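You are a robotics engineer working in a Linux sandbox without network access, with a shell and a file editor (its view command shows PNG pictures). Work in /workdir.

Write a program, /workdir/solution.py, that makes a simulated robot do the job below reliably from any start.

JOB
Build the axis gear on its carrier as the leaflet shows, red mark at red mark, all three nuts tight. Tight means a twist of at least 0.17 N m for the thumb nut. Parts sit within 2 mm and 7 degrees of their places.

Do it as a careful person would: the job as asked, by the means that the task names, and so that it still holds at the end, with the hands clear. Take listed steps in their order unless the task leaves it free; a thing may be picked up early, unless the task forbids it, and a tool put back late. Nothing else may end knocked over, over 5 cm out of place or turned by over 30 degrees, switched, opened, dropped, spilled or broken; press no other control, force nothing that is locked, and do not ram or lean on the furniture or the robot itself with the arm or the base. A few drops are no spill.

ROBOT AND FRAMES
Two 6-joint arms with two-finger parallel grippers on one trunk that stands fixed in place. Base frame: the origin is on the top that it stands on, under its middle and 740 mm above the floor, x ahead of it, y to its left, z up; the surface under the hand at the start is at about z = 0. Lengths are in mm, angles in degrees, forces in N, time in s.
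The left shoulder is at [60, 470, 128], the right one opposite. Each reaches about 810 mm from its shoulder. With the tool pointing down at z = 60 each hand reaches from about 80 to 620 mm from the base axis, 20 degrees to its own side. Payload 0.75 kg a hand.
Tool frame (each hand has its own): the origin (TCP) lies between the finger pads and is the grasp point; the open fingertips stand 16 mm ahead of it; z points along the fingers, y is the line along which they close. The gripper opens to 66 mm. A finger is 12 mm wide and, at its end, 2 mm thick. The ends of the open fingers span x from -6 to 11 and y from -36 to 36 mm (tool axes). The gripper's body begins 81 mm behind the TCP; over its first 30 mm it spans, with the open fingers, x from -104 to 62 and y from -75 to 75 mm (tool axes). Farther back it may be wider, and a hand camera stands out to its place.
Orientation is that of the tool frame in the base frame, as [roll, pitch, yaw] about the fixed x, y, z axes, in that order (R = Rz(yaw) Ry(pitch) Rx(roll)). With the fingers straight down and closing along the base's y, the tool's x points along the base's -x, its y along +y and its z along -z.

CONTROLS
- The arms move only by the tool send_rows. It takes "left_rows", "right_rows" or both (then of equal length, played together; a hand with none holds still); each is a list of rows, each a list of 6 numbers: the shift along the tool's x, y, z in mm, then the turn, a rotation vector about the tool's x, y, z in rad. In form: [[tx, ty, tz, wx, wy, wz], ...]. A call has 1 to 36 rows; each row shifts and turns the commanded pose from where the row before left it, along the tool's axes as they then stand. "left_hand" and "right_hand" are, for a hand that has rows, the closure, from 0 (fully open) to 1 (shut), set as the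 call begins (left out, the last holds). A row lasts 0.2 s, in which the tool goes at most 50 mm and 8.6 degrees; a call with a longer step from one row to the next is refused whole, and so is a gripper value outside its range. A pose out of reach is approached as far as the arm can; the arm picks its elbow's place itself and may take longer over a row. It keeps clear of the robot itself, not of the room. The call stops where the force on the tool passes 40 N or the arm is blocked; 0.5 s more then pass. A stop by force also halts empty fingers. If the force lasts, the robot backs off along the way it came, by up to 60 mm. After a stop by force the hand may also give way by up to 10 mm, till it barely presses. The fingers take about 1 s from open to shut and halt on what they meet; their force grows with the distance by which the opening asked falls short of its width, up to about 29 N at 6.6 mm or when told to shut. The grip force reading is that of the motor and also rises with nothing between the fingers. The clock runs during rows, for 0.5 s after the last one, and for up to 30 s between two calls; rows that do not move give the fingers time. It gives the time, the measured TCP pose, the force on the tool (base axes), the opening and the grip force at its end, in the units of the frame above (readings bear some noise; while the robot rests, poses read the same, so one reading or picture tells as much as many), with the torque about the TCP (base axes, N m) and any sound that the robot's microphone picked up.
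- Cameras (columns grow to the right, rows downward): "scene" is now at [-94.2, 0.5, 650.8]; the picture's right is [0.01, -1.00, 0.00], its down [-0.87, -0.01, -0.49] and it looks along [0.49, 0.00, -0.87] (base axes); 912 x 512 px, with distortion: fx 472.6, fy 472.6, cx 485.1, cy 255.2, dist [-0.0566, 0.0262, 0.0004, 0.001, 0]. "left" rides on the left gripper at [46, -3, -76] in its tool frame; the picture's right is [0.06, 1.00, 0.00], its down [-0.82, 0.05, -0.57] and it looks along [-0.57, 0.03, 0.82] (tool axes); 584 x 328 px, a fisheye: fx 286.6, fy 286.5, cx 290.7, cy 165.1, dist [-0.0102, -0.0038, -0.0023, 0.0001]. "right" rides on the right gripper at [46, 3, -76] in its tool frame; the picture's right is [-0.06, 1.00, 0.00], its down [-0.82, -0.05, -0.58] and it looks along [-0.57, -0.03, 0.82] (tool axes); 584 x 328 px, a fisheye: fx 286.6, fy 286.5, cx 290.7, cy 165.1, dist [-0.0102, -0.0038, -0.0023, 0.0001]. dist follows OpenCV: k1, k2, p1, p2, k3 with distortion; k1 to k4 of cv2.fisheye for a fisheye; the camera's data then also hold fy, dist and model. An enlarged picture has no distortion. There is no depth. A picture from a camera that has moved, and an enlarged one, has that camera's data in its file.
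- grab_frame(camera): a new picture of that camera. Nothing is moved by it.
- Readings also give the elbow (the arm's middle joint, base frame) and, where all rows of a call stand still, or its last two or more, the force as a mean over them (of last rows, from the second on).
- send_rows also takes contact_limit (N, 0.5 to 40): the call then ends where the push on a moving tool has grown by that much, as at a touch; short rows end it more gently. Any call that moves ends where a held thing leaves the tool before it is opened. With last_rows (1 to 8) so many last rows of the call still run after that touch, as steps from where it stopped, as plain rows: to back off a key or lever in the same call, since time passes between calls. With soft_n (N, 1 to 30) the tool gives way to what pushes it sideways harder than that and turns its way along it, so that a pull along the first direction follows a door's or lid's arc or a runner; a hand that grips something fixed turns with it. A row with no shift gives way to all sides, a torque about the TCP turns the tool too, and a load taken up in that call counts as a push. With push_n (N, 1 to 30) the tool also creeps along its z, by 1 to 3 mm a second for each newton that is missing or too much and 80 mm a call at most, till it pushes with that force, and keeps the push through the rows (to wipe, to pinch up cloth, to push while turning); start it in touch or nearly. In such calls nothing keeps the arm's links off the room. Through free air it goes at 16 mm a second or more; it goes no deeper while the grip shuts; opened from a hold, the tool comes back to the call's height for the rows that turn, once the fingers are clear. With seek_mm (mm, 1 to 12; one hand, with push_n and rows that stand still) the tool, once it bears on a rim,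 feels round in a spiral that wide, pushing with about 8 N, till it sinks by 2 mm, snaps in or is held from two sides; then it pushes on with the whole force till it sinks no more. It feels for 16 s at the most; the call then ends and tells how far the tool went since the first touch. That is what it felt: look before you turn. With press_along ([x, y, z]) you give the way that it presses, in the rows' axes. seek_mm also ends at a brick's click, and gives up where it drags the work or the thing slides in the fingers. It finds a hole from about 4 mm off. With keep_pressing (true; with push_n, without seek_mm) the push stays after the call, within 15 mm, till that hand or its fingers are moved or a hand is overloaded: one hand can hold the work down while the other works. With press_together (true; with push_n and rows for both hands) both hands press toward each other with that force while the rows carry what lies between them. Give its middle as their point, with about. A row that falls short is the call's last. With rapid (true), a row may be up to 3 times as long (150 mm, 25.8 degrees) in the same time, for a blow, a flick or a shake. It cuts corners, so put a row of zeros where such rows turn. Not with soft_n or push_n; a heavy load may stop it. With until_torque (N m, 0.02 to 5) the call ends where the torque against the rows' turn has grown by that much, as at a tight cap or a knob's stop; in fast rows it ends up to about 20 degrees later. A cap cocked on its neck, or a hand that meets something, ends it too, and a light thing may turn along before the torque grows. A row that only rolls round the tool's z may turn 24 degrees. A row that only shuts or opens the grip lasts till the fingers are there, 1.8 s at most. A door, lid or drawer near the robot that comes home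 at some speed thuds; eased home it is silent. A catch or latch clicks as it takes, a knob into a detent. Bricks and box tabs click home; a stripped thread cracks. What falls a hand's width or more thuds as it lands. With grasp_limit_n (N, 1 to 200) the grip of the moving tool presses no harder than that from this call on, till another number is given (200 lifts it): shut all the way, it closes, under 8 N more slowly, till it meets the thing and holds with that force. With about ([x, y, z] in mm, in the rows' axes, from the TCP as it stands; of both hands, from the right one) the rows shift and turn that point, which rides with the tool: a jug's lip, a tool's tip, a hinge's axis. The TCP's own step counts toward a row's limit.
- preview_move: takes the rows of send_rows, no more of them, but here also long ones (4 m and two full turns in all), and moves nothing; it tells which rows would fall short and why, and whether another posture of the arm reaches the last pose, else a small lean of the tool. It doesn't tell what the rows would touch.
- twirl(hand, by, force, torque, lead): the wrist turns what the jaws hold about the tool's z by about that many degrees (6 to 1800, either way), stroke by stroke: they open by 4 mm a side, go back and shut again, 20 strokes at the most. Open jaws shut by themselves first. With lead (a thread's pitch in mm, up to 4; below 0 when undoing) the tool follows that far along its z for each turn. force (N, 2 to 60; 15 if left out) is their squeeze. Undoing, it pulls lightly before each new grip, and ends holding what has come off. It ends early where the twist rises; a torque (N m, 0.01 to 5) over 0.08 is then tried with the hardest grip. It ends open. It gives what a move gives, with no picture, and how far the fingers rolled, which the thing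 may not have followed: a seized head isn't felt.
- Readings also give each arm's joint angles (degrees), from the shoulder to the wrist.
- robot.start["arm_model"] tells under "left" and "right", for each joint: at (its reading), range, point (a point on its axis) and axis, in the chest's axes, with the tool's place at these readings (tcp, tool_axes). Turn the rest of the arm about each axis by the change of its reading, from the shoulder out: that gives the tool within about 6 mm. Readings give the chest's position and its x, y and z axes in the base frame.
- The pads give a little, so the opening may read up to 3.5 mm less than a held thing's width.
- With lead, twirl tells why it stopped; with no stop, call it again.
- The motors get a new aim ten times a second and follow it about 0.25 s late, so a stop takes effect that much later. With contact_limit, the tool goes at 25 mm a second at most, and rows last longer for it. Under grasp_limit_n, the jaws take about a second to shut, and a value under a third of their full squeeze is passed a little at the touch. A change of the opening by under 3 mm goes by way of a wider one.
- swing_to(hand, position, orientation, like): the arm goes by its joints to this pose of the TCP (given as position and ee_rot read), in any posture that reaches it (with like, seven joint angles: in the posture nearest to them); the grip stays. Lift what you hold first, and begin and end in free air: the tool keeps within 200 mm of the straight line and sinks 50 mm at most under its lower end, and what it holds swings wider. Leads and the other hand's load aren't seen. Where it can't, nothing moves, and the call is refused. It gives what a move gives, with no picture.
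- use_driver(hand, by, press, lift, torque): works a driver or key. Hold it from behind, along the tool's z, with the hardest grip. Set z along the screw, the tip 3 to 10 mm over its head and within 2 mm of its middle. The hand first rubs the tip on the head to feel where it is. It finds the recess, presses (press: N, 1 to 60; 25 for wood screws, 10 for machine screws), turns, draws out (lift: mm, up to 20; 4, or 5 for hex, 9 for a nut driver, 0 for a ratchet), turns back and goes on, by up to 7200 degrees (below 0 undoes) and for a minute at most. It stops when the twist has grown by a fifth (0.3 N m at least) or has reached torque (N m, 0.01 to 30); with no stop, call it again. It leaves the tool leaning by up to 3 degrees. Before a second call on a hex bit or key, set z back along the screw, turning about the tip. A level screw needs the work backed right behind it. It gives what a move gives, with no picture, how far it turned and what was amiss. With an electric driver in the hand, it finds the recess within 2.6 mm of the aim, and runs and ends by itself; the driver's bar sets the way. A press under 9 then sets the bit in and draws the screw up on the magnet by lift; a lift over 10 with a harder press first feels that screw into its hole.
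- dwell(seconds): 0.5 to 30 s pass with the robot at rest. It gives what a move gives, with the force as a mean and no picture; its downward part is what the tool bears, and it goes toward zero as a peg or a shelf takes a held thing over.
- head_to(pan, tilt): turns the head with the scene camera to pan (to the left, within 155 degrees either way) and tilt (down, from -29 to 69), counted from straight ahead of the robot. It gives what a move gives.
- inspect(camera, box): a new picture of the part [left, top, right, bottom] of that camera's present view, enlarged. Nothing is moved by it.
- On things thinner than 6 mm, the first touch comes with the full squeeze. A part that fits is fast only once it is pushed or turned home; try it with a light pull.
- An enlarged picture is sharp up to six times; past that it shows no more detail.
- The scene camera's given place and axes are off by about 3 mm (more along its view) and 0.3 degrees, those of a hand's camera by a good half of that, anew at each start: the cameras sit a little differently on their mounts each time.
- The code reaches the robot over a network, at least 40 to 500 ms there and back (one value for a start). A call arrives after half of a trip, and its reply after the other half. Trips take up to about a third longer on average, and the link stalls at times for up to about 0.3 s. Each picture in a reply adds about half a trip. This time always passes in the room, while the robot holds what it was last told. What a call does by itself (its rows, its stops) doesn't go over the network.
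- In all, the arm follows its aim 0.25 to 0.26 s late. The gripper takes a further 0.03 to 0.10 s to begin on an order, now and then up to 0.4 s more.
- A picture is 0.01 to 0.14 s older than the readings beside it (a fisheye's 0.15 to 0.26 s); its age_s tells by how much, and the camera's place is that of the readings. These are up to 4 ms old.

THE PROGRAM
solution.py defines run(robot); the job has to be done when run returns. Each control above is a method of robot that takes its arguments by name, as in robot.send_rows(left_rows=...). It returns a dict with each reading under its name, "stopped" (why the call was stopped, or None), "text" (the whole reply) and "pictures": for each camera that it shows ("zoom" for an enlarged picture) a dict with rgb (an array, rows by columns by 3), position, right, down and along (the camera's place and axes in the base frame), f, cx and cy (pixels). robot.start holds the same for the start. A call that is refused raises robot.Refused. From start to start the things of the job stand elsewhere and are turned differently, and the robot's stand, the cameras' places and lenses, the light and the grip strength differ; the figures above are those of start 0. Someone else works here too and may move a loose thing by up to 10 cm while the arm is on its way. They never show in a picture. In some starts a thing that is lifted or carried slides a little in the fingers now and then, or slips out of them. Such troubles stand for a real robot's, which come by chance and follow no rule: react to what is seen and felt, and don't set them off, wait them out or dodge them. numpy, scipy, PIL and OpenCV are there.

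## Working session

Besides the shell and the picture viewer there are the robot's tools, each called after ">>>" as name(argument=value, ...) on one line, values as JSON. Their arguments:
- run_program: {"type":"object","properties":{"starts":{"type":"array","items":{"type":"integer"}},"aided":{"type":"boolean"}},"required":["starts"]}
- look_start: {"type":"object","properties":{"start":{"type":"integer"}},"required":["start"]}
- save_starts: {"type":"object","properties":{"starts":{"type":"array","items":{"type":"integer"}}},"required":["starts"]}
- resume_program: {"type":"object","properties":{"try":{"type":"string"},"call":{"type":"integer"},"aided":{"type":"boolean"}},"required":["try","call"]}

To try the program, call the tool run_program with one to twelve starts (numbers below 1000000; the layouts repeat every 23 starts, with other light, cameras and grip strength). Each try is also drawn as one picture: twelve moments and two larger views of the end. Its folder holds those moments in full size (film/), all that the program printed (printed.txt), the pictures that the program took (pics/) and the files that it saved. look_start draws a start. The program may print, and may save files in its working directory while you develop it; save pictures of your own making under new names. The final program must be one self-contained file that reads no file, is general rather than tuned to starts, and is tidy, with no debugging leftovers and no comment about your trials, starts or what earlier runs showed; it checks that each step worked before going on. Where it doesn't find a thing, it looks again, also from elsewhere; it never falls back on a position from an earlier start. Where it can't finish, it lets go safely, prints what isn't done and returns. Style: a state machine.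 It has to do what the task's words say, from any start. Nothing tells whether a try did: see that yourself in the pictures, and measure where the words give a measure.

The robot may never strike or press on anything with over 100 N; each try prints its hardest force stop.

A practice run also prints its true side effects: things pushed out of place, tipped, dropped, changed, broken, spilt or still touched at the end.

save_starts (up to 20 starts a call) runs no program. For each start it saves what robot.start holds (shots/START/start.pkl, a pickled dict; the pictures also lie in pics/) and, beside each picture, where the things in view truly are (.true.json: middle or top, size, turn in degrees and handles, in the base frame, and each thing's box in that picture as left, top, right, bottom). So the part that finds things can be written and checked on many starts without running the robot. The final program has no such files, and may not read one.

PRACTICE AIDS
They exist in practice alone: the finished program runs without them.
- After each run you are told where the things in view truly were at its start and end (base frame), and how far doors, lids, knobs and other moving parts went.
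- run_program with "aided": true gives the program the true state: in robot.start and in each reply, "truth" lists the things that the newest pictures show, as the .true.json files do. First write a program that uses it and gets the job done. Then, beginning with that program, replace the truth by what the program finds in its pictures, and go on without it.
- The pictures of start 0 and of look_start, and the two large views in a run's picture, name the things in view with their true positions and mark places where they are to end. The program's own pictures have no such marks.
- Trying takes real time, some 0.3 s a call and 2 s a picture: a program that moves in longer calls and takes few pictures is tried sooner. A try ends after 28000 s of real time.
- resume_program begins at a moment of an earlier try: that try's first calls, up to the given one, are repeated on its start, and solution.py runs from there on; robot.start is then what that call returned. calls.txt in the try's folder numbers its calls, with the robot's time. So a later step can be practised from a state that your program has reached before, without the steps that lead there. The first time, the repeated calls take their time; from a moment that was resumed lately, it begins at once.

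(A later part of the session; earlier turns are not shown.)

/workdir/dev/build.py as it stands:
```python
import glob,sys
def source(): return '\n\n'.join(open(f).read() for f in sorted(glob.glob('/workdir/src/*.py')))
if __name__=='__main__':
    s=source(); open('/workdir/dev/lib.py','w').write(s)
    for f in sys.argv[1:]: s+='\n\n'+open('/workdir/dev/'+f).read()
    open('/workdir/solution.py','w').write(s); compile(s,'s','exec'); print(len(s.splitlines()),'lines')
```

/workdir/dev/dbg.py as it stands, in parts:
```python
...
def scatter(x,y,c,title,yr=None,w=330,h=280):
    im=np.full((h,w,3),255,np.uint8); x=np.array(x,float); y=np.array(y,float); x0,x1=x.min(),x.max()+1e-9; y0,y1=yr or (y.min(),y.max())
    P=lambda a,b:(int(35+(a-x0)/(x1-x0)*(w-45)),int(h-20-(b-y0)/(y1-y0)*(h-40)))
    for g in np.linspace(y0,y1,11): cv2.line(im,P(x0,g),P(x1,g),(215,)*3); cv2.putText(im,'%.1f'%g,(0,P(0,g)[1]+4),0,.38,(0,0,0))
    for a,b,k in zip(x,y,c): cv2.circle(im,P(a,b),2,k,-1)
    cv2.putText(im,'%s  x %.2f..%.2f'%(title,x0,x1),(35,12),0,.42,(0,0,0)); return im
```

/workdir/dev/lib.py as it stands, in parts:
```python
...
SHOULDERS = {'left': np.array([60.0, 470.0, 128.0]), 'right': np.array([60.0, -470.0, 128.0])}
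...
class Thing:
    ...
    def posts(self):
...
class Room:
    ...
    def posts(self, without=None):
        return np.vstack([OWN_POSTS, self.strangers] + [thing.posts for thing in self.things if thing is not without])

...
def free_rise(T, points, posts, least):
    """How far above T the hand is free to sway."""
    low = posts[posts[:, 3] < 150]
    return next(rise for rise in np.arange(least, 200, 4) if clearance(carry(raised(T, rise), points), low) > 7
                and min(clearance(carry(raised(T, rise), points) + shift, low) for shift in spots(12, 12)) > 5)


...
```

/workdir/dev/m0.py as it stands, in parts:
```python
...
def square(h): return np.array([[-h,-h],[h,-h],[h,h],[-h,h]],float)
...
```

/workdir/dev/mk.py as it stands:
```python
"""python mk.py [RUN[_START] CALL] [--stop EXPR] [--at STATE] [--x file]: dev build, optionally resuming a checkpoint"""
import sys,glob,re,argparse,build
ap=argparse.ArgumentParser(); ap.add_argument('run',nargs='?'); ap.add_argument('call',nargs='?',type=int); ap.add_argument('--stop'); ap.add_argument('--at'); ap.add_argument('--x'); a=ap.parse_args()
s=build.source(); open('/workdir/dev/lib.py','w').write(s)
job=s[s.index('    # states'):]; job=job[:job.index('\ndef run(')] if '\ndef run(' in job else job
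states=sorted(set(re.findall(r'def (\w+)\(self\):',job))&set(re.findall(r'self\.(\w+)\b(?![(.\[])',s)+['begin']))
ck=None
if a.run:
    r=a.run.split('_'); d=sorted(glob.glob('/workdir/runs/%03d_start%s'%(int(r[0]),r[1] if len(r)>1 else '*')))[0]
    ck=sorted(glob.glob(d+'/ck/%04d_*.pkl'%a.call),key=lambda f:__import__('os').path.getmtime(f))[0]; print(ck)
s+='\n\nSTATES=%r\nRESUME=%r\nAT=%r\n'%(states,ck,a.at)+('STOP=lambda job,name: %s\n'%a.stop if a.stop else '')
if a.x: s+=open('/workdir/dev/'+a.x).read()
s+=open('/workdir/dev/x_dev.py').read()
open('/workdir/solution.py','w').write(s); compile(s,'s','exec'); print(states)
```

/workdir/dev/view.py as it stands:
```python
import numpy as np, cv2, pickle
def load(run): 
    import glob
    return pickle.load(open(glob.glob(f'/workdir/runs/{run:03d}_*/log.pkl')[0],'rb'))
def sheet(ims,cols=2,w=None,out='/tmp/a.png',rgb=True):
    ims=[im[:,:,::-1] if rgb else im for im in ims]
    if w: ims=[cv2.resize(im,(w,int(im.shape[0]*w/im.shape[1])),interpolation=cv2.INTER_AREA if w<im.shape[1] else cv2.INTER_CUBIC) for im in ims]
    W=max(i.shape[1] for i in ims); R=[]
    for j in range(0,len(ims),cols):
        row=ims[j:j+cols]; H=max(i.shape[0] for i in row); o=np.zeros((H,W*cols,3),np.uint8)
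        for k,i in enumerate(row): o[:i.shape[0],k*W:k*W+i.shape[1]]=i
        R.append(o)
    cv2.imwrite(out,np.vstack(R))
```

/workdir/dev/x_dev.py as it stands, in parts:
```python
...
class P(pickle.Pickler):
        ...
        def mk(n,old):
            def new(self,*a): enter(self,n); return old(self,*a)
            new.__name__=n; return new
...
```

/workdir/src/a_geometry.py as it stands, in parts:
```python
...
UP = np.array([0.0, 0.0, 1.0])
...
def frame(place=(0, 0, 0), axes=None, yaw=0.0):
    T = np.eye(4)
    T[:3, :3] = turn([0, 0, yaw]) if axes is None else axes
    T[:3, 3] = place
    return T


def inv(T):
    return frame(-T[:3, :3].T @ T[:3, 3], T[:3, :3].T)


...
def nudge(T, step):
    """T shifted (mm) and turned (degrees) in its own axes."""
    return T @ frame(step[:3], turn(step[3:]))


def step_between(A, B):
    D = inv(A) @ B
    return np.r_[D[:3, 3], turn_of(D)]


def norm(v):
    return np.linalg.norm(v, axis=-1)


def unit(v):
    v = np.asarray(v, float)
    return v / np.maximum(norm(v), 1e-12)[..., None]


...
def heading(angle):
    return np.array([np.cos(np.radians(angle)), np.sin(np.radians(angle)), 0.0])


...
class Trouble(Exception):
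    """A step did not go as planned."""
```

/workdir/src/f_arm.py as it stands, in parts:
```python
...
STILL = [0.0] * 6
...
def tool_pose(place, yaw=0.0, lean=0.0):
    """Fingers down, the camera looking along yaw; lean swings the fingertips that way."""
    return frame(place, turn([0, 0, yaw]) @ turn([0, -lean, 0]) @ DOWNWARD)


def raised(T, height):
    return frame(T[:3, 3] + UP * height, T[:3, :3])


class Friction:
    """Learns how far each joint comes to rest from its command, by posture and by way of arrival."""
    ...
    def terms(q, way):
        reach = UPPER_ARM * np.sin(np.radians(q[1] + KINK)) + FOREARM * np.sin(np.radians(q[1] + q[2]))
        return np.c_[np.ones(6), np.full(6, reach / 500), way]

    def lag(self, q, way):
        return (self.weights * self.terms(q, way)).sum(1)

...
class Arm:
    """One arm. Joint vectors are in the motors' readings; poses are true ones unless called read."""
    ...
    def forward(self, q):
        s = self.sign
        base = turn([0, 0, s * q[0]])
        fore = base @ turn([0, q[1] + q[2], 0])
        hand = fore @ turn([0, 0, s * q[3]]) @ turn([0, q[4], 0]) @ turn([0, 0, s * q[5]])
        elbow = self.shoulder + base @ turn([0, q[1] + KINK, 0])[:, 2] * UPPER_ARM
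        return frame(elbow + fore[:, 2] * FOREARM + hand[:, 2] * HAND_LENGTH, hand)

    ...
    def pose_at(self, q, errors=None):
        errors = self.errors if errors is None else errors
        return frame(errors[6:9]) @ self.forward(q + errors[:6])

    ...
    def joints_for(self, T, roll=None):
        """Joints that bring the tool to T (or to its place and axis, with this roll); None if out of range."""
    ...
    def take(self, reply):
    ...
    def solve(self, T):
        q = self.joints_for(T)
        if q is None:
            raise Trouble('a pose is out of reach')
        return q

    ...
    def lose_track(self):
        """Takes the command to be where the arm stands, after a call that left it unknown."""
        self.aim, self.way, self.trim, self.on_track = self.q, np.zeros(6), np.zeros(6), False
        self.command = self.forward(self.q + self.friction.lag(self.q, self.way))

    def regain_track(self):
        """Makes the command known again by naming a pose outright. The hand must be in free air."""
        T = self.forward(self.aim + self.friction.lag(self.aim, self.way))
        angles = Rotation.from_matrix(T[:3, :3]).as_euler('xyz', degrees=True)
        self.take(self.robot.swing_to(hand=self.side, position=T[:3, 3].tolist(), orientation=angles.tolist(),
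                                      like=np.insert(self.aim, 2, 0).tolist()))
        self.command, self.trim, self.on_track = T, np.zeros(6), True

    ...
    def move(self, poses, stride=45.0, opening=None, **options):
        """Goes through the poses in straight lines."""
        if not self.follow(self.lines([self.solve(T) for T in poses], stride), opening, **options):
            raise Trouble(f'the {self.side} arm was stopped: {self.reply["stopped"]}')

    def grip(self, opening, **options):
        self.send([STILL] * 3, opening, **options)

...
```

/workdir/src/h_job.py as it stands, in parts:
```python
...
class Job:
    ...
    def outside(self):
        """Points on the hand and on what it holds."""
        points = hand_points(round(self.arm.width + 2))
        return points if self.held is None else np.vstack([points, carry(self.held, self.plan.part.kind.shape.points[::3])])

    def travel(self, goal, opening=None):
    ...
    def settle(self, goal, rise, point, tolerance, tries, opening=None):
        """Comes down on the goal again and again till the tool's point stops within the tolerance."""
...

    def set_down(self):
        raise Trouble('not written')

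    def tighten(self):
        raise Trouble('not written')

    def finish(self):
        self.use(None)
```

```bash
cd /workdir; python - <<'E'
p='src/h_job.py'; s=open(p).read()
s=s.replace('''    def set_down(self):
        raise Trouble('not written')
''','''    def set_down(self):
        arm, plan = self.arm, self.plan
        goal = plan.goal @ inv(self.held)
        rise = free_rise(raised(goal, 5), self.outside(), self.room.posts(plan.part), 16)
        self.travel(raised(goal, 5 + rise))
        self.settle(raised(goal, 5), rise, self.held[:3, 3], 1.5, 2)
        arm.move([raised(goal, -1)], 3.0)
        arm.grip(plan.grip.opening)
        plan.part.T, self.held, arm.loaded = plan.goal, None, False
        arm.move([raised(goal, plan.grip.depth + 15)], 15.0)
        return self.choose
''')
open(p,'w').write(s)
E
cd dev; python mk.py --stop "name=='choose' and len(job.steps)<18"
```

```text
['approach', 'begin', 'bring', 'calibrate', 'check', 'choose', 'finish', 'grasp', 'insert', 'release', 'set_down', 'survey', 'tighten']
```

>>> run_program(starts=[0,1])

```text
start 0: the program ran to its end; ended at 310 s after 112 calls; force stops 0; side effects: none; picture: runs/012_start0/film.png
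truly, at the start (base frame, mm): pin ring middle [350.0, 157.0, 13.0], turned -92.0 degrees; gold cam middle [409.0, -5.0, 5.0], turned -87.0 degrees; blue disc middle [122.0, 256.0, 5.0], turned -166.0 degrees; black cam middle [471.0, 213.0, 5.0], turned 81.0 degrees; red disc middle [452.0, 343.0, 5.0], turned 131.0 degrees; ring pin middle [191.0, -48.0, 24.0], turned -143.0 degrees; ring pin middle [92.0, -285.0, 24.0], turned -79.0 degrees; ring pin middle [416.0, -45.0, 24.0], turned 2.0 degrees; ring pin middle [412.0, -426.0, 24.0], turned 140.0 degrees; ring pin middle [436.0, 48.0, 24.0], turned -29.0 degrees; ring pin middle [243.0, 87.0, 24.0], turned -102.0 degrees; ring pin middle [184.0, -89.0, 24.0], turned -43.0 degrees; roller sleeve middle [378.0, -181.0, 17.0], turned -111.0 degrees; roller sleeve middle [114.0, 67.0, 17.0], turned -53.0 degrees; roller sleeve middle [159.0, -362.0, 17.0], turned 165.0 degrees; carrier cover middle [451.0, -180.0, 11.0], turned -66.0 degrees
truly, at the end (base frame, mm): pin ring middle [305.0, -31.0, 31.0], turned -90.0 degrees; gold cam middle [305.0, -33.0, 37.0], turned -93.0 degrees; blue disc middle [122.0, 256.0, 5.0], turned -166.0 degrees; black cam middle [471.0, 213.0, 5.0], turned 81.0 degrees; red disc middle [452.0, 343.0, 5.0], turned 131.0 degrees; ring pin middle [191.0, -48.0, 24.0], turned -143.0 degrees; ring pin middle [92.0, -285.0, 24.0], turned -79.0 degrees; ring pin middle [416.0, -45.0, 24.0], turned 2.0 degrees; ring pin middle [412.0, -426.0, 24.0], turned 140.0 degrees; ring pin middle [436.0, 48.0, 24.0], turned -29.0 degrees; ring pin middle [243.0, 87.0, 24.0], turned -102.0 degrees; ring pin middle [184.0, -89.0, 24.0], turned -43.0 degrees; roller sleeve middle [378.0, -181.0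, 17.0], turned -111.0 degrees; roller sleeve middle [114.0, 67.0, 17.0], turned -53.0 degrees; roller sleeve middle [159.0, -362.0, 17.0], turned 165.0 degrees; carrier cover middle [451.0, -180.0, 11.0], turned -66.0 degrees
ring stands off by [ 0.01 -0.52  0.01  0.02  0.14  0.32] 0.66
gold cam stands off by [-0.19 -0.    1.16 -0.34 -0.14  1.54] 0.61
calls 112 real 964 s

start 1: the program ran to its end; ended at 249 s after 94 calls; force stops 0; side effects: none; picture: runs/012_start1/film.png
truly, at the start (base frame, mm): pin ring middle [193.0, 273.0, 13.0], turned 95.0 degrees; gold cam middle [140.0, 120.0, 5.0], turned 96.0 degrees; blue disc middle [282.0, 463.0, 5.0], turned 27.0 degrees; black cam middle [464.0, 166.0, 5.0], turned 16.0 degrees; red disc middle [474.0, 395.0, 5.0], turned 81.0 degrees; ring pin middle [204.0, 17.0, 24.0], turned 24.0 degrees; ring pin middle [415.0, -257.0, 24.0], turned -58.0 degrees; ring pin middle [181.0, 73.0, 24.0], turned 60.0 degrees; ring pin middle [196.0, -337.0, 24.0], turned -132.0 degrees; ring pin middle [456.0, -202.0, 24.0], turned -95.0 degrees; ring pin middle [427.0, 70.0, 24.0], turned 114.0 degrees; ring pin middle [172.0, -262.0, 24.0], turned -95.0 degrees; roller sleeve middle [352.0, -300.0, 17.0], turned -7.0 degrees; roller sleeve middle [104.0, -153.0, 17.0], turned 44.0 degrees; roller sleeve middle [123.0, 35.0, 17.0], turned 97.0 degrees; carrier cover middle [284.0, -385.0, 11.0], turned -161.0 degrees
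truly, at the end (base frame, mm): pin ring middle [305.0, 70.0, 31.0], turned 63.0 degrees; gold cam middle [305.0, 67.0, 37.0], turned -91.0 degrees; blue disc middle [282.0, 463.0, 5.0], turned 27.0 degrees; black cam middle [464.0, 166.0, 5.0], turned 16.0 degrees; red disc middle [474.0, 395.0, 5.0], turned 81.0 degrees; ring pin middle [204.0, 17.0, 24.0], turned 24.0 degrees; ring pin middle [415.0, -257.0, 24.0], turned -58.0 degrees; ring pin middle [181.0, 73.0, 24.0], turned 60.0 degrees; ring pin middle [196.0, -337.0, 24.0], turned -132.0 degrees; ring pin middle [456.0, -202.0, 24.0], turned -95.0 degrees; ring pin middle [427.0, 70.0, 24.0], turned 114.0 degrees; ring pin middle [172.0, -262.0, 24.0], turned -95.0 degrees; roller sleeve middle [352.0, -300.0, 17.0], turned -7.0 degrees; roller sleeve middle [104.0, -153.0, 17.0], turned 44.0 degrees; roller sleeve middle [123.0, 35.0, 17.0], turned 97.0 degrees; carrier cover middle [284.0, -385.0, 11.0], turned -161.0 degrees
ring stands off by [ 0.4   0.    0.01 -0.08 -0.13 -1.72] 0.71
gold cam stands off by [-0.02  0.28  1.25 -0.88  0.16  0.05] 0.65
calls 94 real 798 s
```

```bash
cd /workdir/runs; cut -c1-170 012_start0/trace.txt | sed -n '1,3p;30,140p'; ls -l --time-style=full-iso 012_start0/ck | awk '{print $7,$9}' | cut -c1-8,19- | tr '\n' ' '; nproc; uptime
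```

```text
[0 0] == begin ring
[5 10] == survey ring
[18 10] == calibrate ring
[45 105] == choose ring
[45 105] == approach ring left lean 0 cost 2.1  [346.   161.32   0.  ]
[48 116]   look 13
[48 116]     fit ring share 0.65 n 537 [ 0.16 -0.18 -0.72 -0.    0.08 -0.03]
[48 116] == grasp ring
[49 120]   miss [-5.84  2.95 -8.93] roll 0.52 dq [-0.06  0.52  1.22  0.54 -0.65  0.17] F [ 1.6 -0.2  2.5]
[50 124]   miss [ 0.47 -0.97 -0.26] roll -0.09 dq [ 0.11  0.1  -0.1  -0.1  -0.13  0.07] F [1.2 0.1 2.3]
[51 124]   look 14
[51 124]     fit ring share 0.59 n 515 [-0.15 -0.37 -0.25 -0.01  0.05 -0.14]
[53 127]   grip 0 -> 5.8 29.0
[54 129] == bring ring
[56 133]   look 15
[56 133]     fit ring share 0.28 n 527 [ 1.16  0.15 -0.22  0.87  3.26  1.31]
[56 133]     fit base share 0.68 n 552 [ 0.12 -0.59  0.14  0.07  0.04 -0.15]
[56 133] == insert ring
[57 138]   miss [-2.73  1.7  -4.12] roll 0.05 dq [0.13 0.19 0.38 0.11 0.13 0.14] F [ 0.4 -1.2 -1.7]
[58 144]   miss [ 0.43  0.77 -1.15] roll 0.22 dq [-0.07 -0.07  0.36  0.02 -0.31  0.15] F [ 0.7 -2.  -1.1]
[59 149]   miss [-0.01  1.11 -0.59] roll -0.10 dq [-0.05 -0.11  0.29 -0.05 -0.12 -0.13] F [ 0.4 -1.1 -1.1]
[60 149]   look 16
[60 149]     fit ring share 0.32 n 507 [ 0.43  0.21 -0.19 -1.29 -0.6   0.45]
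[60 149]     fit base share 0.58 n 468 [-0.07  0.1  -0.13  0.03 -0.01 -0.  ]
[61 154]   miss [-0.27  0.   -0.73] roll 0.04 dq [ 0.02  0.35 -0.53  0.03  0.61  0.02] F [-1.2  1.9 -0.2]
[62 160]   miss [ 0.8  -0.27  0.18] roll -0.03 dq [ 0.05 -0.12  0.2  -0.26 -0.37  0.1 ] F [ 1.7 -1.1 -1.1]
[63 165]   miss [-0.77  0.28  0.37] roll -0.04 dq [ 0.05 -0.01 -0.08  0.01  0.26  0.  ] F [ 1.3 -0.7 -0.6]
[64 170]   miss [ 0.3  -0.23 -0.44] roll 0.13 dq [ 0.06 -0.14  0.36 -0.15 -0.48  0.25] F [ 0.9 -0.9 -1.1]
[65 175]   miss [-0.22  0.33  0.89] roll -0.23 dq [ 0.02 -0.05 -0.11 -0.09  0.22 -0.2 ] F [ 1.1 -1.4 -0.5]
[66 182]   miss [-1.16 -0.02 -1.01] roll 0.02 dq [ 0.09 -0.07  0.33  0.05 -0.27  0.12] F [ 2.1 -1.2 -0.4]
[67 184] == release ring
[68 186]   grip 11 -> 10.6 0.1
[69 189] == check ring
[70 189]   look 17
[70 189]     fit base share 0.68 n 548 [ 0.29  0.07  0.11 -0.06  0.03  0.12]
[70 189]     fit ring share 0.66 n 527 [ 0.01 -0.52  0.01  0.02  0.14  0.32]
[70 189] == choose gold cam
[70 189] == approach gold cam right lean 0 cost 15.5 relay [404.98  -0.92   0.  ]
[73 203]   look 18
[73 203]     fit gold cam share 0.59 n 193 [-0.46  0.45 -2.01 -0.01 -0.04 -0.28]
[73 203] == grasp gold cam
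[74 207]   miss [ -1.88  -1.92 -10.04] roll -0.32 dq [-0.04  0.27  1.41  0.22 -1.1   0.25] F [4.6 3.  4.6]
[75 210]   miss [-3.28 -1.12 -2.8 ] roll 0.22 dq [ 0.16  0.08  0.38  0.11  0.27 -0.07] F [ 0.4 -1.4  0.9]
[76 210]   look 19
[76 210]     fit gold cam share 0.64 n 191 [ 0.44 -0.1   0.83  0.02 -0.01  1.56]
[77 215]   miss [ 0.52  0.95 -0.16] roll -0.13 dq [ 0.    0.05 -0.06  0.03 -0.24  0.13] F [1.1 0.5 1.5]
[78 218]   miss [-0.97 -1.82 -3.87] roll 0.08 dq [-0.03 -0.21  1.14 -0.01 -0.67 -0.1 ] F [0.  0.9 2.2]
[80 222]   grip 0 -> 24.7 28.9
[81 224] == set_down gold cam
[83 234]   miss [-3.05 -9.21 -5.11] roll -0.06 dq [0.12 0.29 1.06 0.18 0.26 0.05] F [0.1 2.2 3.7]
[84 238]   miss [ 0.3  -0.75  0.11] roll -0.15 dq [-0.09 -0.07  0.06 -0.01  0.1   0.06] F [0.2 1.2 2.6]
[86 241]   grip 37 -> 36.9 0.0
[87 243] == choose gold cam
[87 243] == approach gold cam right lean 10 cost 3.0  [ 120.   -213.53    0.  ]
[89 249]   look 20
[89 249]     fit gold cam share 0.72 n 195 [-0.23  0.24  0.65 -0.   -0.   -1.13]
[89 249] == grasp gold cam
[90 252]   miss [ 0.54 -1.13 -0.64] roll 0.46 dq [-0.04  0.03  0.15 -0.18 -0.02 -0.38] F [-0.6  0.9  2.2]
[91 252]   look 21
[91 252]     fit gold cam share 0.71 n 192 [ 0.28 -0.04 -0.03  0.    0.01  0.64]
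[92 256]   miss [-0.9  -0.05  0.47] roll 0.23 dq [ 0.27  0.03 -0.14 -0.04  0.34  0.01] F [-0.3  0.7  3. ]
[93 260]   miss [ 0.92  0.19 -0.47] roll -0.38 dq [-0.1   0.01  0.13 -0.25 -0.31  0.51] F [0.1 1.1 3.4]
[95 263]   grip 0 -> 24.8 29.0
[96 265] == bring gold cam
[98 270]   look 22
[98 270]     fit gold cam share 0.73 n 131 [-0.49  0.29 -0.2   0.62 -0.73  1.31]
[98 270]     fit base share 0.51 n 778 [-0.13 -0.73  0.51 -0.16  0.17 -0.21]
[98 270] == insert gold cam
[99 274]   miss [-0.37 -1.96 -1.67] roll 0.07 dq [-0.    0.16  0.02 -0.17  0.44 -0.02] F [1.7 1.4 2.2]
[100 278]   miss [-1.12  0.15 -1.43] roll -0.29 dq [ 0.06 -0.06  0.39  0.15 -0.42  0.31] F [1.2 1.1 2.4]
[101 281]   miss [ 0.12 -1.02 -0.02] roll -0.01 dq [-0.05  0.1  -0.19 -0.05  0.46 -0.03] F [-0.2 -0.4  2. ]
[102 281]   look 23
[102 281]     fit gold cam share 0.78 n 134 [-0.09  0.18 -0.14  0.16  0.01 -0.03]
[102 281]     fit base share 0.50 n 737 [-0.09  0.07 -0.21 -0.05  0.05 -0.  ]
[103 285]   miss [0.52 1.36 2.04] roll 0.16 dq [ 0.01 -0.02 -0.35  0.03  0.11 -0.15] F [0.7 0.9 1.4]
[104 289]   miss [ 0.8   0.52 -0.22] roll -0.19 dq [-0.02  0.06 -0.04 -0.09 -0.18  0.2 ] F [1.  1.7 1.8]
[105 292]   miss [-1.13 -0.18  0.02] roll -0.05 dq [ 0.02  0.   -0.03  0.2   0.22  0.02] F [0.5 1.7 1.9]
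[106 296]   miss [ 0.52 -0.07  0.29] roll 0.11 dq [ 0.07 -0.19  0.29 -0.31 -0.4   0.04] F [1.1 1.1 2. ]
[107 300]   miss [-0.44  0.01 -0.17] roll 0.06 dq [ 0.03  0.09 -0.12  0.04  0.2  -0.04] F [1.1 1.4 2. ]
[108 304]   miss [-0.29  0.43  0.2 ] roll -0.28 dq [ 0.06 -0.06  0.07 -0.02 -0.15  0.35] F [1.  1.6 2.3]
[109 306] == release gold cam
[110 308]   grip 31.6 -> 31.9 0.1
[111 310] == check gold cam
[112 310]   look 24
[112 310]     fit base share 0.54 n 792 [0.28 0.24 0.13 0.18 0.01 0.04]
[112 310]     fit gold cam share 0.61 n 134 [-0.19 -0.    1.16 -0.34 -0.14  1.54]
[112 310] == choose blue disc
  13:39:33 0000_begin.pkl 13:39:54 0005_survey.pkl 13:41:06 0018_calibrate.pkl 13:45:03 0045_approach.pkl 13:45:03 0045_choose.pkl 13:45:33 0048_grasp.pkl 13:46:10 0054_bring.pkl 13:46:26 0056_insert.pkl 13:49:08 0067_release.pkl 13:49:17 0069_check.pkl 13:49:21 0070_approach.pkl 13:49:20 0070_choose.pkl 13:49:59 0073_grasp.pkl 13:50:55 0081_set_down.pkl 13:51:56 0087_approach.pkl 13:51:55 0087_choose.pkl 13:52:14 0089_grasp.pkl 13:52:58 0096_bring.pkl 13:53:22 0098_insert.pkl 13:55:25 0109_release.pkl 13:55:34 0111_check.pkl 13:55:37 0112_choose.pkl 2
 13:56:41 up 54 min,  0 users,  load average: 0.00, 0.08, 0.37
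```

```bash
cd /workdir
cat > dev/x_fr.py <<'E'
import pickle,time
def both(robot,arms,paths,rapid=False):
    rows=[]
    for a,p in zip(arms,paths):
        R=[]
        for q in p:
            a.way=np.where(np.abs(q-a.aim)>0.04,np.sign(q-a.aim),a.way); a.aim=q
            goal=a.forward(q+a.friction.lag(q,a.way)); step=step_between(a.command,goal); k=2.9 if rapid else 1
            for left in range(int(max(norm(step[:3])/49/k,norm(step[3:])/8.4/k))+1,0,-1):
                step=step_between(a.command,goal)/left; R.append([*map(float,step[:3]),*map(float,np.radians(step[3:]))]); a.command=nudge(a.command,step)
        rows.append(R)
    n=max(map(len,rows)); rows=[[STILL]*(n-len(R))+R for R in rows]
    rep=robot.send_rows(left_rows=rows[0],right_rows=rows[1],**({'rapid':True} if rapid else {}))
    for a in arms: a.take(rep)
    if rep['stopped'] or 'reach' in rep['text']:
        print('STOP',rep['stopped'],rep['text'][:200])
        for a in arms: a.lose_track(); a.regain_track()
    return rep
def quick(a,goal,stride):
    A,B=a.pose_at(a.aim),a.pose_at(goal); n=int(max(norm(B[:3,3]-A[:3,3])/stride,np.abs(goal-a.aim).max()/16))+1
    w=np.r_[.4,np.ones(n),.4]; out=[]
    for k in np.cumsum(w)[:-1]/w.sum():
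        z=unit(A[:3,2]*(1-k)+B[:3,2]*k); y=unit(np.cross(z,[1,0,0])); b=a.aim*(1-k)+goal*k
        q=a.joints_for(frame(A[:3,3]*(1-k)+B[:3,3]*k,np.c_[np.cross(y,z),y,z]),b[5]); out.append(b if q is None else q)
    return out+[goal]
RU=np.array([.9,1,1,1.2,1.2,1.6])
def sw(a,T,rise,n,m):
    top,bot=a.solve(raised(T,rise)),a.solve(T); mv=np.abs(bot-top)>.9; top=np.where(mv,top,bot); ru=np.where(mv,0,RU)
    a.info=dict(mv=mv,d=bot-top,n=n,m=m)
    return [top-ru,top-ru]+[top-ru*(1-(k+1)/m) for k in range(m)]+[top+(bot-top)*(k+1)/n for k in range(n)]
def run(robot):
    t0=time.time(); rng=np.random.default_rng(); D=[]
    arms=[Arm(robot,s) for s in SHOULDERS]
    for a in arms: a.regain_track()
    def rec(tag,rep):
        for a in arms: D.append(dict(tag=tag,side=a.side,q=a.q,aim=a.aim,way=a.way,cmd=a.aim+a.friction.lag(a.aim,a.way),F=rep[a.side+'_contact_force'],t=rep['t'],**getattr(a,'info',{})))
    home=[tool_pose(a.shoulder*[1,1,0]+heading(35*a.sign)*470+UP*125,35*a.sign) for a in arms]
    rep=both(robot,arms,[quick(a,a.solve(raised(T,18)),60) for a,T in zip(arms,home)],True)
    for r in range(6):
        for n,m in((1,1),(2,2),(3,3),(6,2)):
            rep=both(robot,arms,[sw(a,nudge(T,rng.normal(size=6)*[1,1,1,.2,.2,.5]),18,n,m) for a,T in zip(arms,home)]); rec('var',rep)
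    rep=robot.dwell(seconds=1)
    for a in arms: a.take(rep)
    rec('dwell',rep); print('t',rep['t'],time.time()-t0)
    for r in range(24):
        G=[]
        for a in arms:
            while True:
                b=rng.uniform(5,75)*a.sign; X=a.shoulder*[1,1,0]+heading(b)*rng.uniform(200,620)+UP*rng.uniform(110,130)
                T=tool_pose(X,b+rng.choice([rng.uniform(-140,140),0]),rng.choice([0,0,0,10,-10,20,30]))
                if X[1]*-a.sign>150 and X[0]<440 and a.joints_for(T) is not None and a.joints_for(raised(T,20)) is not None: break
            G.append(T)
        rep=both(robot,arms,[quick(a,a.solve(raised(T,18)),70) for a,T in zip(arms,G)],True); rec('top',rep)
        rep=both(robot,arms,[sw(a,T,18,2,2) for a,T in zip(arms,G)]); rec('post',rep)
    pickle.dump(D,open('fr.pkl','wb')); print('t',rep['t'],time.time()-t0)
E
cd dev; python build.py x_fr.py
```

```text
1465 lines
```

>>> run_program(starts=[0,1,3,5])

```text
start 0: the program ran to its end; ended at 158 s after 76 calls; force stops 0; side effects: none; picture: runs/013_start0/film.png
truly, at the start (base frame, mm): pin ring middle [350.0, 157.0, 13.0], turned -92.0 degrees; gold cam middle [409.0, -5.0, 5.0], turned -87.0 degrees; blue disc middle [122.0, 256.0, 5.0], turned -166.0 degrees; black cam middle [471.0, 213.0, 5.0], turned 81.0 degrees; red disc middle [452.0, 343.0, 5.0], turned 131.0 degrees; ring pin middle [191.0, -48.0, 24.0], turned -143.0 degrees; ring pin middle [92.0, -285.0, 24.0], turned -79.0 degrees; ring pin middle [416.0, -45.0, 24.0], turned 2.0 degrees; ring pin middle [412.0, -426.0, 24.0], turned 140.0 degrees; ring pin middle [436.0, 48.0, 24.0], turned -29.0 degrees; ring pin middle [243.0, 87.0, 24.0], turned -102.0 degrees; ring pin middle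 [184.0, -89.0, 24.0], turned -43.0 degrees; roller sleeve middle [378.0, -181.0, 17.0], turned -111.0 degrees; roller sleeve middle [114.0, 67.0, 17.0], turned -53.0 degrees; roller sleeve middle [159.0, -362.0, 17.0], turned 165.0 degrees; carrier cover middle [451.0, -180.0, 11.0], turned -66.0 degrees
truly, at the end (base frame, mm): pin ring middle [350.0, 157.0, 13.0], turned -92.0 degrees; gold cam middle [409.0, -5.0, 5.0], turned -87.0 degrees; blue disc middle [122.0, 256.0, 5.0], turned -166.0 degrees; black cam middle [471.0, 213.0, 5.0], turned 81.0 degrees; red disc middle [452.0, 343.0, 5.0], turned 131.0 degrees; ring pin middle [191.0, -48.0, 24.0], turned -143.0 degrees; ring pin middle [92.0, -285.0, 24.0], turned -79.0 degrees; ring pin middle [416.0, -45.0, 24.0], turned 2.0 degrees; ring pin middle [412.0, -426.0, 24.0], turned 140.0 degrees; ring pin middle [436.0, 48.0, 24.0], turned -29.0 degrees; ring pin middle [243.0, 87.0, 24.0], turned -102.0 degrees; ring pin middle [184.0, -89.0, 24.0], turned -43.0 degrees; roller sleeve middle [378.0, -181.0, 17.0], turned -111.0 degrees; roller sleeve middle [114.0, 67.0, 17.0], turned -53.0 degrees; roller sleeve middle [159.0, -362.0, 17.0], turned 165.0 degrees; carrier cover middle [451.0, -180.0, 11.0], turned -66.0 degrees
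t 55.8 144.14208817481995
t 157.7 404.4300329685211

start 1: the program ran to its end; ended at 153 s after 80 calls; force stops 0; side effects: none; picture: runs/013_start1/film.png
truly, at the start (base frame, mm): pin ring middle [193.0, 273.0, 13.0], turned 95.0 degrees; gold cam middle [140.0, 120.0, 5.0], turned 96.0 degrees; blue disc middle [282.0, 463.0, 5.0], turned 27.0 degrees; black cam middle [464.0, 166.0, 5.0], turned 16.0 degrees; red disc middle [474.0, 395.0, 5.0], turned 81.0 degrees; ring pin middle [204.0, 17.0, 24.0], turned 24.0 degrees; ring pin middle [415.0, -257.0, 24.0], turned -58.0 degrees; ring pin middle [181.0, 73.0, 24.0], turned 60.0 degrees; ring pin middle [196.0, -337.0, 24.0], turned -132.0 degrees; ring pin middle [456.0, -202.0, 24.0], turned -95.0 degrees; ring pin middle [427.0, 70.0, 24.0], turned 114.0 degrees; ring pin middle [172.0, -262.0, 24.0], turned -95.0 degrees; roller sleeve middle [352.0, -300.0, 17.0], turned -7.0 degrees; roller sleeve middle [104.0, -153.0, 17.0], turned 44.0 degrees; roller sleeve middle [123.0, 35.0, 17.0], turned 97.0 degrees; carrier cover middle [284.0, -385.0, 11.0], turned -161.0 degrees
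truly, at the end (base frame, mm): pin ring middle [193.0, 273.0, 13.0], turned 95.0 degrees; gold cam middle [140.0, 120.0, 5.0], turned 96.0 degrees; blue disc middle [282.0, 463.0, 5.0], turned 27.0 degrees; black cam middle [464.0, 166.0, 5.0], turned 16.0 degrees; red disc middle [474.0, 395.0, 5.0], turned 81.0 degrees; ring pin middle [204.0, 17.0, 24.0], turned 24.0 degrees; ring pin middle [415.0, -257.0, 24.0], turned -58.0 degrees; ring pin middle [181.0, 73.0, 24.0], turned 60.0 degrees; ring pin middle [196.0, -337.0, 24.0], turned -132.0 degrees; ring pin middle [456.0, -202.0, 24.0], turned -95.0 degrees; ring pin middle [427.0, 70.0, 24.0], turned 114.0 degrees; ring pin middle [172.0, -262.0, 24.0], turned -95.0 degrees; roller sleeve middle [352.0, -300.0, 17.0], turned -7.0 degrees; roller sleeve middle [104.0, -153.0, 17.0], turned 44.0 degrees; roller sleeve middle [123.0, 35.0, 17.0], turned 97.0 degrees; carrier cover middle [284.0, -385.0, 11.0], turned -161.0 degrees
t 55.0 138.9194209575653
STOP stopped in row 7 (right hand): the arm was blocked (upper arm on something outside); the commanded pose is now the measured one t: 142.3
left_position: [208.6, 214.9, 131.1]
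left_ee_rot: [-173.2, 21.9, 128.7]
left_contact_force: [-2.5, 3.9, -1.3]
left_torque: [0.02, -0.09, -0.08]
left_grip_width: 66.0
left_grip_force: 0.0
left
STOP stopped in row 4 (right hand): the arm was blocked (upper arm on something outside); the commanded pose is now the measured one t: 145.2
left_position: [184.6, 204.1, 131.2]
left_ee_rot: [-178.7, 26.3, 116.1]
left_contact_force: [-2.1, 3.1, -1.2]
left_torque: [-0.02, -0.11, -0.1]
left_grip_width: 66.0
left_grip_force: 0.1
left
t 153.4 393.8015687465668

start 3: the program ran to its end; ended at 159 s after 76 calls; force stops 0; side effects: none; picture: runs/013_start3/film.png
truly, at the start (base frame, mm): pin ring middle [137.0, 146.0, 13.0], turned 69.0 degrees; gold cam middle [448.0, 239.0, 5.0], turned 162.0 degrees; blue disc middle [283.0, 388.0, 5.0], turned -77.0 degrees; black cam middle [598.0, 228.0, 5.0], turned 78.0 degrees; red disc middle [455.0, 382.0, 5.0], turned 150.0 degrees; ring pin middle [461.0, 176.0, 24.0], turned 20.0 degrees; ring pin middle [442.0, -235.0, 24.0], turned 46.0 degrees; ring pin middle [469.0, -105.0, 24.0], turned 55.0 degrees; ring pin middle [76.0, -96.0, 24.0], turned -36.0 degrees; ring pin middle [383.0, -204.0, 24.0], turned -46.0 degrees; ring pin middle [395.0, -108.0, 24.0], turned 159.0 degrees; ring pin middle [166.0, -68.0, 24.0], turned -72.0 degrees; roller sleeve middle [434.0, 28.0, 17.0], turned -9.0 degrees; roller sleeve middle [496.0, -303.0, 17.0], turned -47.0 degrees; roller sleeve middle [392.0, -263.0, 17.0], turned 128.0 degrees; carrier cover middle [180.0, -5.0, 11.0], turned 96.0 degrees
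truly, at the end (base frame, mm): pin ring middle [137.0, 146.0, 13.0], turned 69.0 degrees; gold cam middle [448.0, 239.0, 5.0], turned 162.0 degrees; blue disc middle [283.0, 388.0, 5.0], turned -77.0 degrees; black cam middle [598.0, 228.0, 5.0], turned 78.0 degrees; red disc middle [455.0, 382.0, 5.0], turned 150.0 degrees; ring pin middle [461.0, 176.0, 24.0], turned 20.0 degrees; ring pin middle [442.0, -235.0, 24.0], turned 46.0 degrees; ring pin middle [469.0, -105.0, 24.0], turned 55.0 degrees; ring pin middle [76.0, -96.0, 24.0], turned -36.0 degrees; ring pin middle [383.0, -204.0, 24.0], turned -46.0 degrees; ring pin middle [395.0, -108.0, 24.0], turned 159.0 degrees; ring pin middle [166.0, -68.0, 24.0], turned -72.0 degrees; roller sleeve middle [434.0, 28.0, 17.0], turned -9.0 degrees; roller sleeve middle [496.0, -303.0, 17.0], turned -47.0 degrees; roller sleeve middle [392.0, -263.0, 17.0], turned 128.0 degrees; carrier cover middle [180.0, -5.0, 11.0], turned 96.0 degrees
t 56.5 140.54076719284058
t 159.3 409.7383439540863

start 5: the program ran to its end; ended at 149 s after 76 calls; force stops 0; side effects: none; picture: runs/013_start5/film.png
truly, at the start (base frame, mm): pin ring middle [205.0, 231.0, 13.0], turned 103.0 degrees; gold cam middle [189.0, 102.0, 5.0], turned -79.0 degrees; blue disc middle [355.0, 193.0, 5.0], turned -86.0 degrees; black cam middle [103.0, 349.0, 5.0], turned -21.0 degrees; red disc middle [458.0, 350.0, 5.0], turned 10.0 degrees; ring pin middle [454.0, 44.0, 24.0], turned 148.0 degrees; ring pin middle [396.0, -214.0, 24.0], turned -36.0 degrees; ring pin middle [435.0, -73.0, 24.0], turned 147.0 degrees; ring pin middle [444.0, -354.0, 24.0], turned -37.0 degrees; ring pin middle [147.0, -148.0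, 24.0], turned 174.0 degrees; ring pin middle [122.0, 36.0, 24.0], turned 48.0 degrees; ring pin middle [144.0, -219.0, 24.0], turned -111.0 degrees; roller sleeve middle [399.0, -354.0, 17.0], turned 61.0 degrees; roller sleeve middle [441.0, -179.0, 17.0], turned -93.0 degrees; roller sleeve middle [153.0, -33.0, 17.0], turned 31.0 degrees; carrier cover middle [552.0, -285.0, 11.0], turned -97.0 degrees
truly, at the end (base frame, mm): pin ring middle [205.0, 231.0, 13.0], turned 103.0 degrees; gold cam middle [189.0, 102.0, 5.0], turned -79.0 degrees; blue disc middle [355.0, 193.0, 5.0], turned -86.0 degrees; black cam middle [103.0, 349.0, 5.0], turned -21.0 degrees; red disc middle [458.0, 350.0, 5.0], turned 10.0 degrees; ring pin middle [454.0, 44.0, 24.0], turned 148.0 degrees; ring pin middle [396.0, -214.0, 24.0], turned -36.0 degrees; ring pin middle [435.0, -73.0, 24.0], turned 147.0 degrees; ring pin middle [444.0, -354.0, 24.0], turned -37.0 degrees; ring pin middle [147.0, -148.0, 24.0], turned 174.0 degrees; ring pin middle [122.0, 36.0, 24.0], turned 48.0 degrees; ring pin middle [144.0, -219.0, 24.0], turned -111.0 degrees; roller sleeve middle [399.0, -354.0, 17.0], turned 61.0 degrees; roller sleeve middle [441.0, -179.0, 17.0], turned -93.0 degrees; roller sleeve middle [153.0, -33.0, 17.0], turned 31.0 degrees; carrier cover middle [552.0, -285.0, 11.0], turned -97.0 degrees
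t 55.0 139.48021411895752
t 149.1 380.5905885696411
```

```bash
cd /workdir/dev; cat > t14.py <<'E'
from dbg import *
D={k:pickle.load(open(f'/workdir/runs/013_start{k}/fr.pkl','rb')) for k in (0,1,3,5)}
for d in D[1]:
    if d['side']=='right' and 136<d['t']<150: print(d['tag'],d['t'],d['q'],np.array(d['F']))
for n in (1,2,3,6):
    S=[];M=[]
    for k in D:
        for s in SHOULDERS:
            E=np.array([d['cmd']-d['q'] for d in D[k] if d['tag']=='var' and d['n']==n and d['side']==s]); S.append(E.std(0,ddof=1)); M.append(E.mean(0))
    print(n,'std',np.sqrt(np.mean(np.square(S),0)),'mean',np.mean(M,0),'between',np.std(M,0))
print([ (d['mv'],d['d'],d['way']) for d in D[0] if d['tag']=='var'][0])
for k in D: print(k,[ (D[k][i]['q']-D[k][i-2]['q']) for i,d in enumerate(D[k]) if d['tag']=='dwell'])
for k in D:
    for s in SHOULDERS: print(k,s,np.mean([d['cmd']-d['q'] for d in D[k] if d['tag']=='var' and d['n']==2 and d['side']==s],0))
ims=[]
for j in range(6):
    P=[d for k in D for d in D[k] if d['tag']=='post' and d['way'][j]!=0]
    x=[Friction.terms(d['q'],d['way'])[0,1]*500 if j!=3 and j!=5 else d['q'][j] for d in P]
    ims.append(scatter(x,[(d['cmd']-d['q'])[j] for d in P],[((255,0,0) if d['mv'][j] else (255,160,0)) if d['way'][j]>0 else (0,0,255) for d in P],'q%d'%(j+1),(-2.5,2.5),w=500,h=400))
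sheet(ims,3)
E
python t14.py
```

```text
post 136.6 [ 30.18  -5.41 118.88   0.47  67.58   0.1 ] [1.2 0.3 1.3]
top 138.4 [ 37.92  19.74  82.12   8.6   73.63 -55.99] [-4.3 -4.8 -1.3]
post 140.3 [ 37.92  20.74  85.01   8.71  69.65 -55.89] [1.7 0.6 1.8]
top 142.3 [ 46.18 -32.38 142.41   6.24  46.77 -10.28] [ 0.  -0.2 -2.8]
post 145.2 [ 46.22 -32.45 144.     5.21  47.15  -9.59] [ 1.2  0.1 -2.3]
top 148.1 [ 54.92 -23.9  132.17  -0.31  62.97  -0.02] [-0.2 -3.3 -2.9]
post 149.9 [ 55.13 -22.67 135.24   0.44  58.45   0.14] [ 0.8 -0.3  2. ]
1 std [0.12 0.12 0.21 0.1  0.2  0.16] mean [ 0.13 -0.49  0.07  0.12 -0.3   0.31] between [0.05 0.05 0.13 0.05 0.12 0.03]
2 std [0.1  0.15 0.24 0.11 0.22 0.15] mean [ 0.13 -0.53  0.11  0.18 -0.38  0.26] between [0.04 0.07 0.14 0.05 0.11 0.07]
3 std [0.07 0.11 0.16 0.09 0.14 0.15] mean [ 0.2  -0.6   0.24  0.11 -0.49  0.25] between [0.04 0.07 0.12 0.04 0.09 0.07]
6 std [0.08 0.1  0.2  0.11 0.2  0.13] mean [ 0.14 -0.63  0.15  0.08 -0.39  0.22] between [0.04 0.06 0.1  0.04 0.11 0.06]
(array([False, False,  True, False,  True, False]), array([ 0.  ,  0.  ,  2.6 ,  0.  , -3.15,  0.  ]), array([ 1.,  1.,  1.,  1., -1.,  1.]))
0 [array([ 0.  , -0.  ,  0.08,  0.  , -0.04,  0.  ]), array([ 0.01,  0.  ,  0.07,  0.  , -0.06,  0.01])]
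1 [array([ 0.01,  0.05,  0.08, -0.02, -0.07,  0.  ]), array([ 0.01, -0.02,  0.1 ,  0.  , -0.09,  0.01])]
3 [array([ 0.01,  0.01,  0.08,  0.  , -0.01,  0.  ]), array([ 0.03,  0.  ,  0.29, -0.09, -0.16,  0.02])]
5 [array([ 0.01,  0.03,  0.05,  0.  , -0.02,  0.01]), array([ 0.02,  0.02,  0.05, -0.01, -0.02,  0.01])]
0 left [ 0.1  -0.51  0.21  0.19 -0.39  0.22]
0 right [ 0.08 -0.47 -0.06  0.25 -0.17  0.25]
1 left [ 0.11 -0.55  0.05  0.22 -0.37  0.19]
1 right [ 0.2  -0.68  0.42  0.19 -0.59  0.3 ]
3 left [ 0.17 -0.45  0.01  0.11 -0.33  0.32]
3 right [ 0.15 -0.58  0.1   0.17 -0.43  0.38]
5 left [ 0.07 -0.53  0.15  0.18 -0.43  0.19]
5 right [ 0.12 -0.48  0.02  0.11 -0.3   0.21]
```

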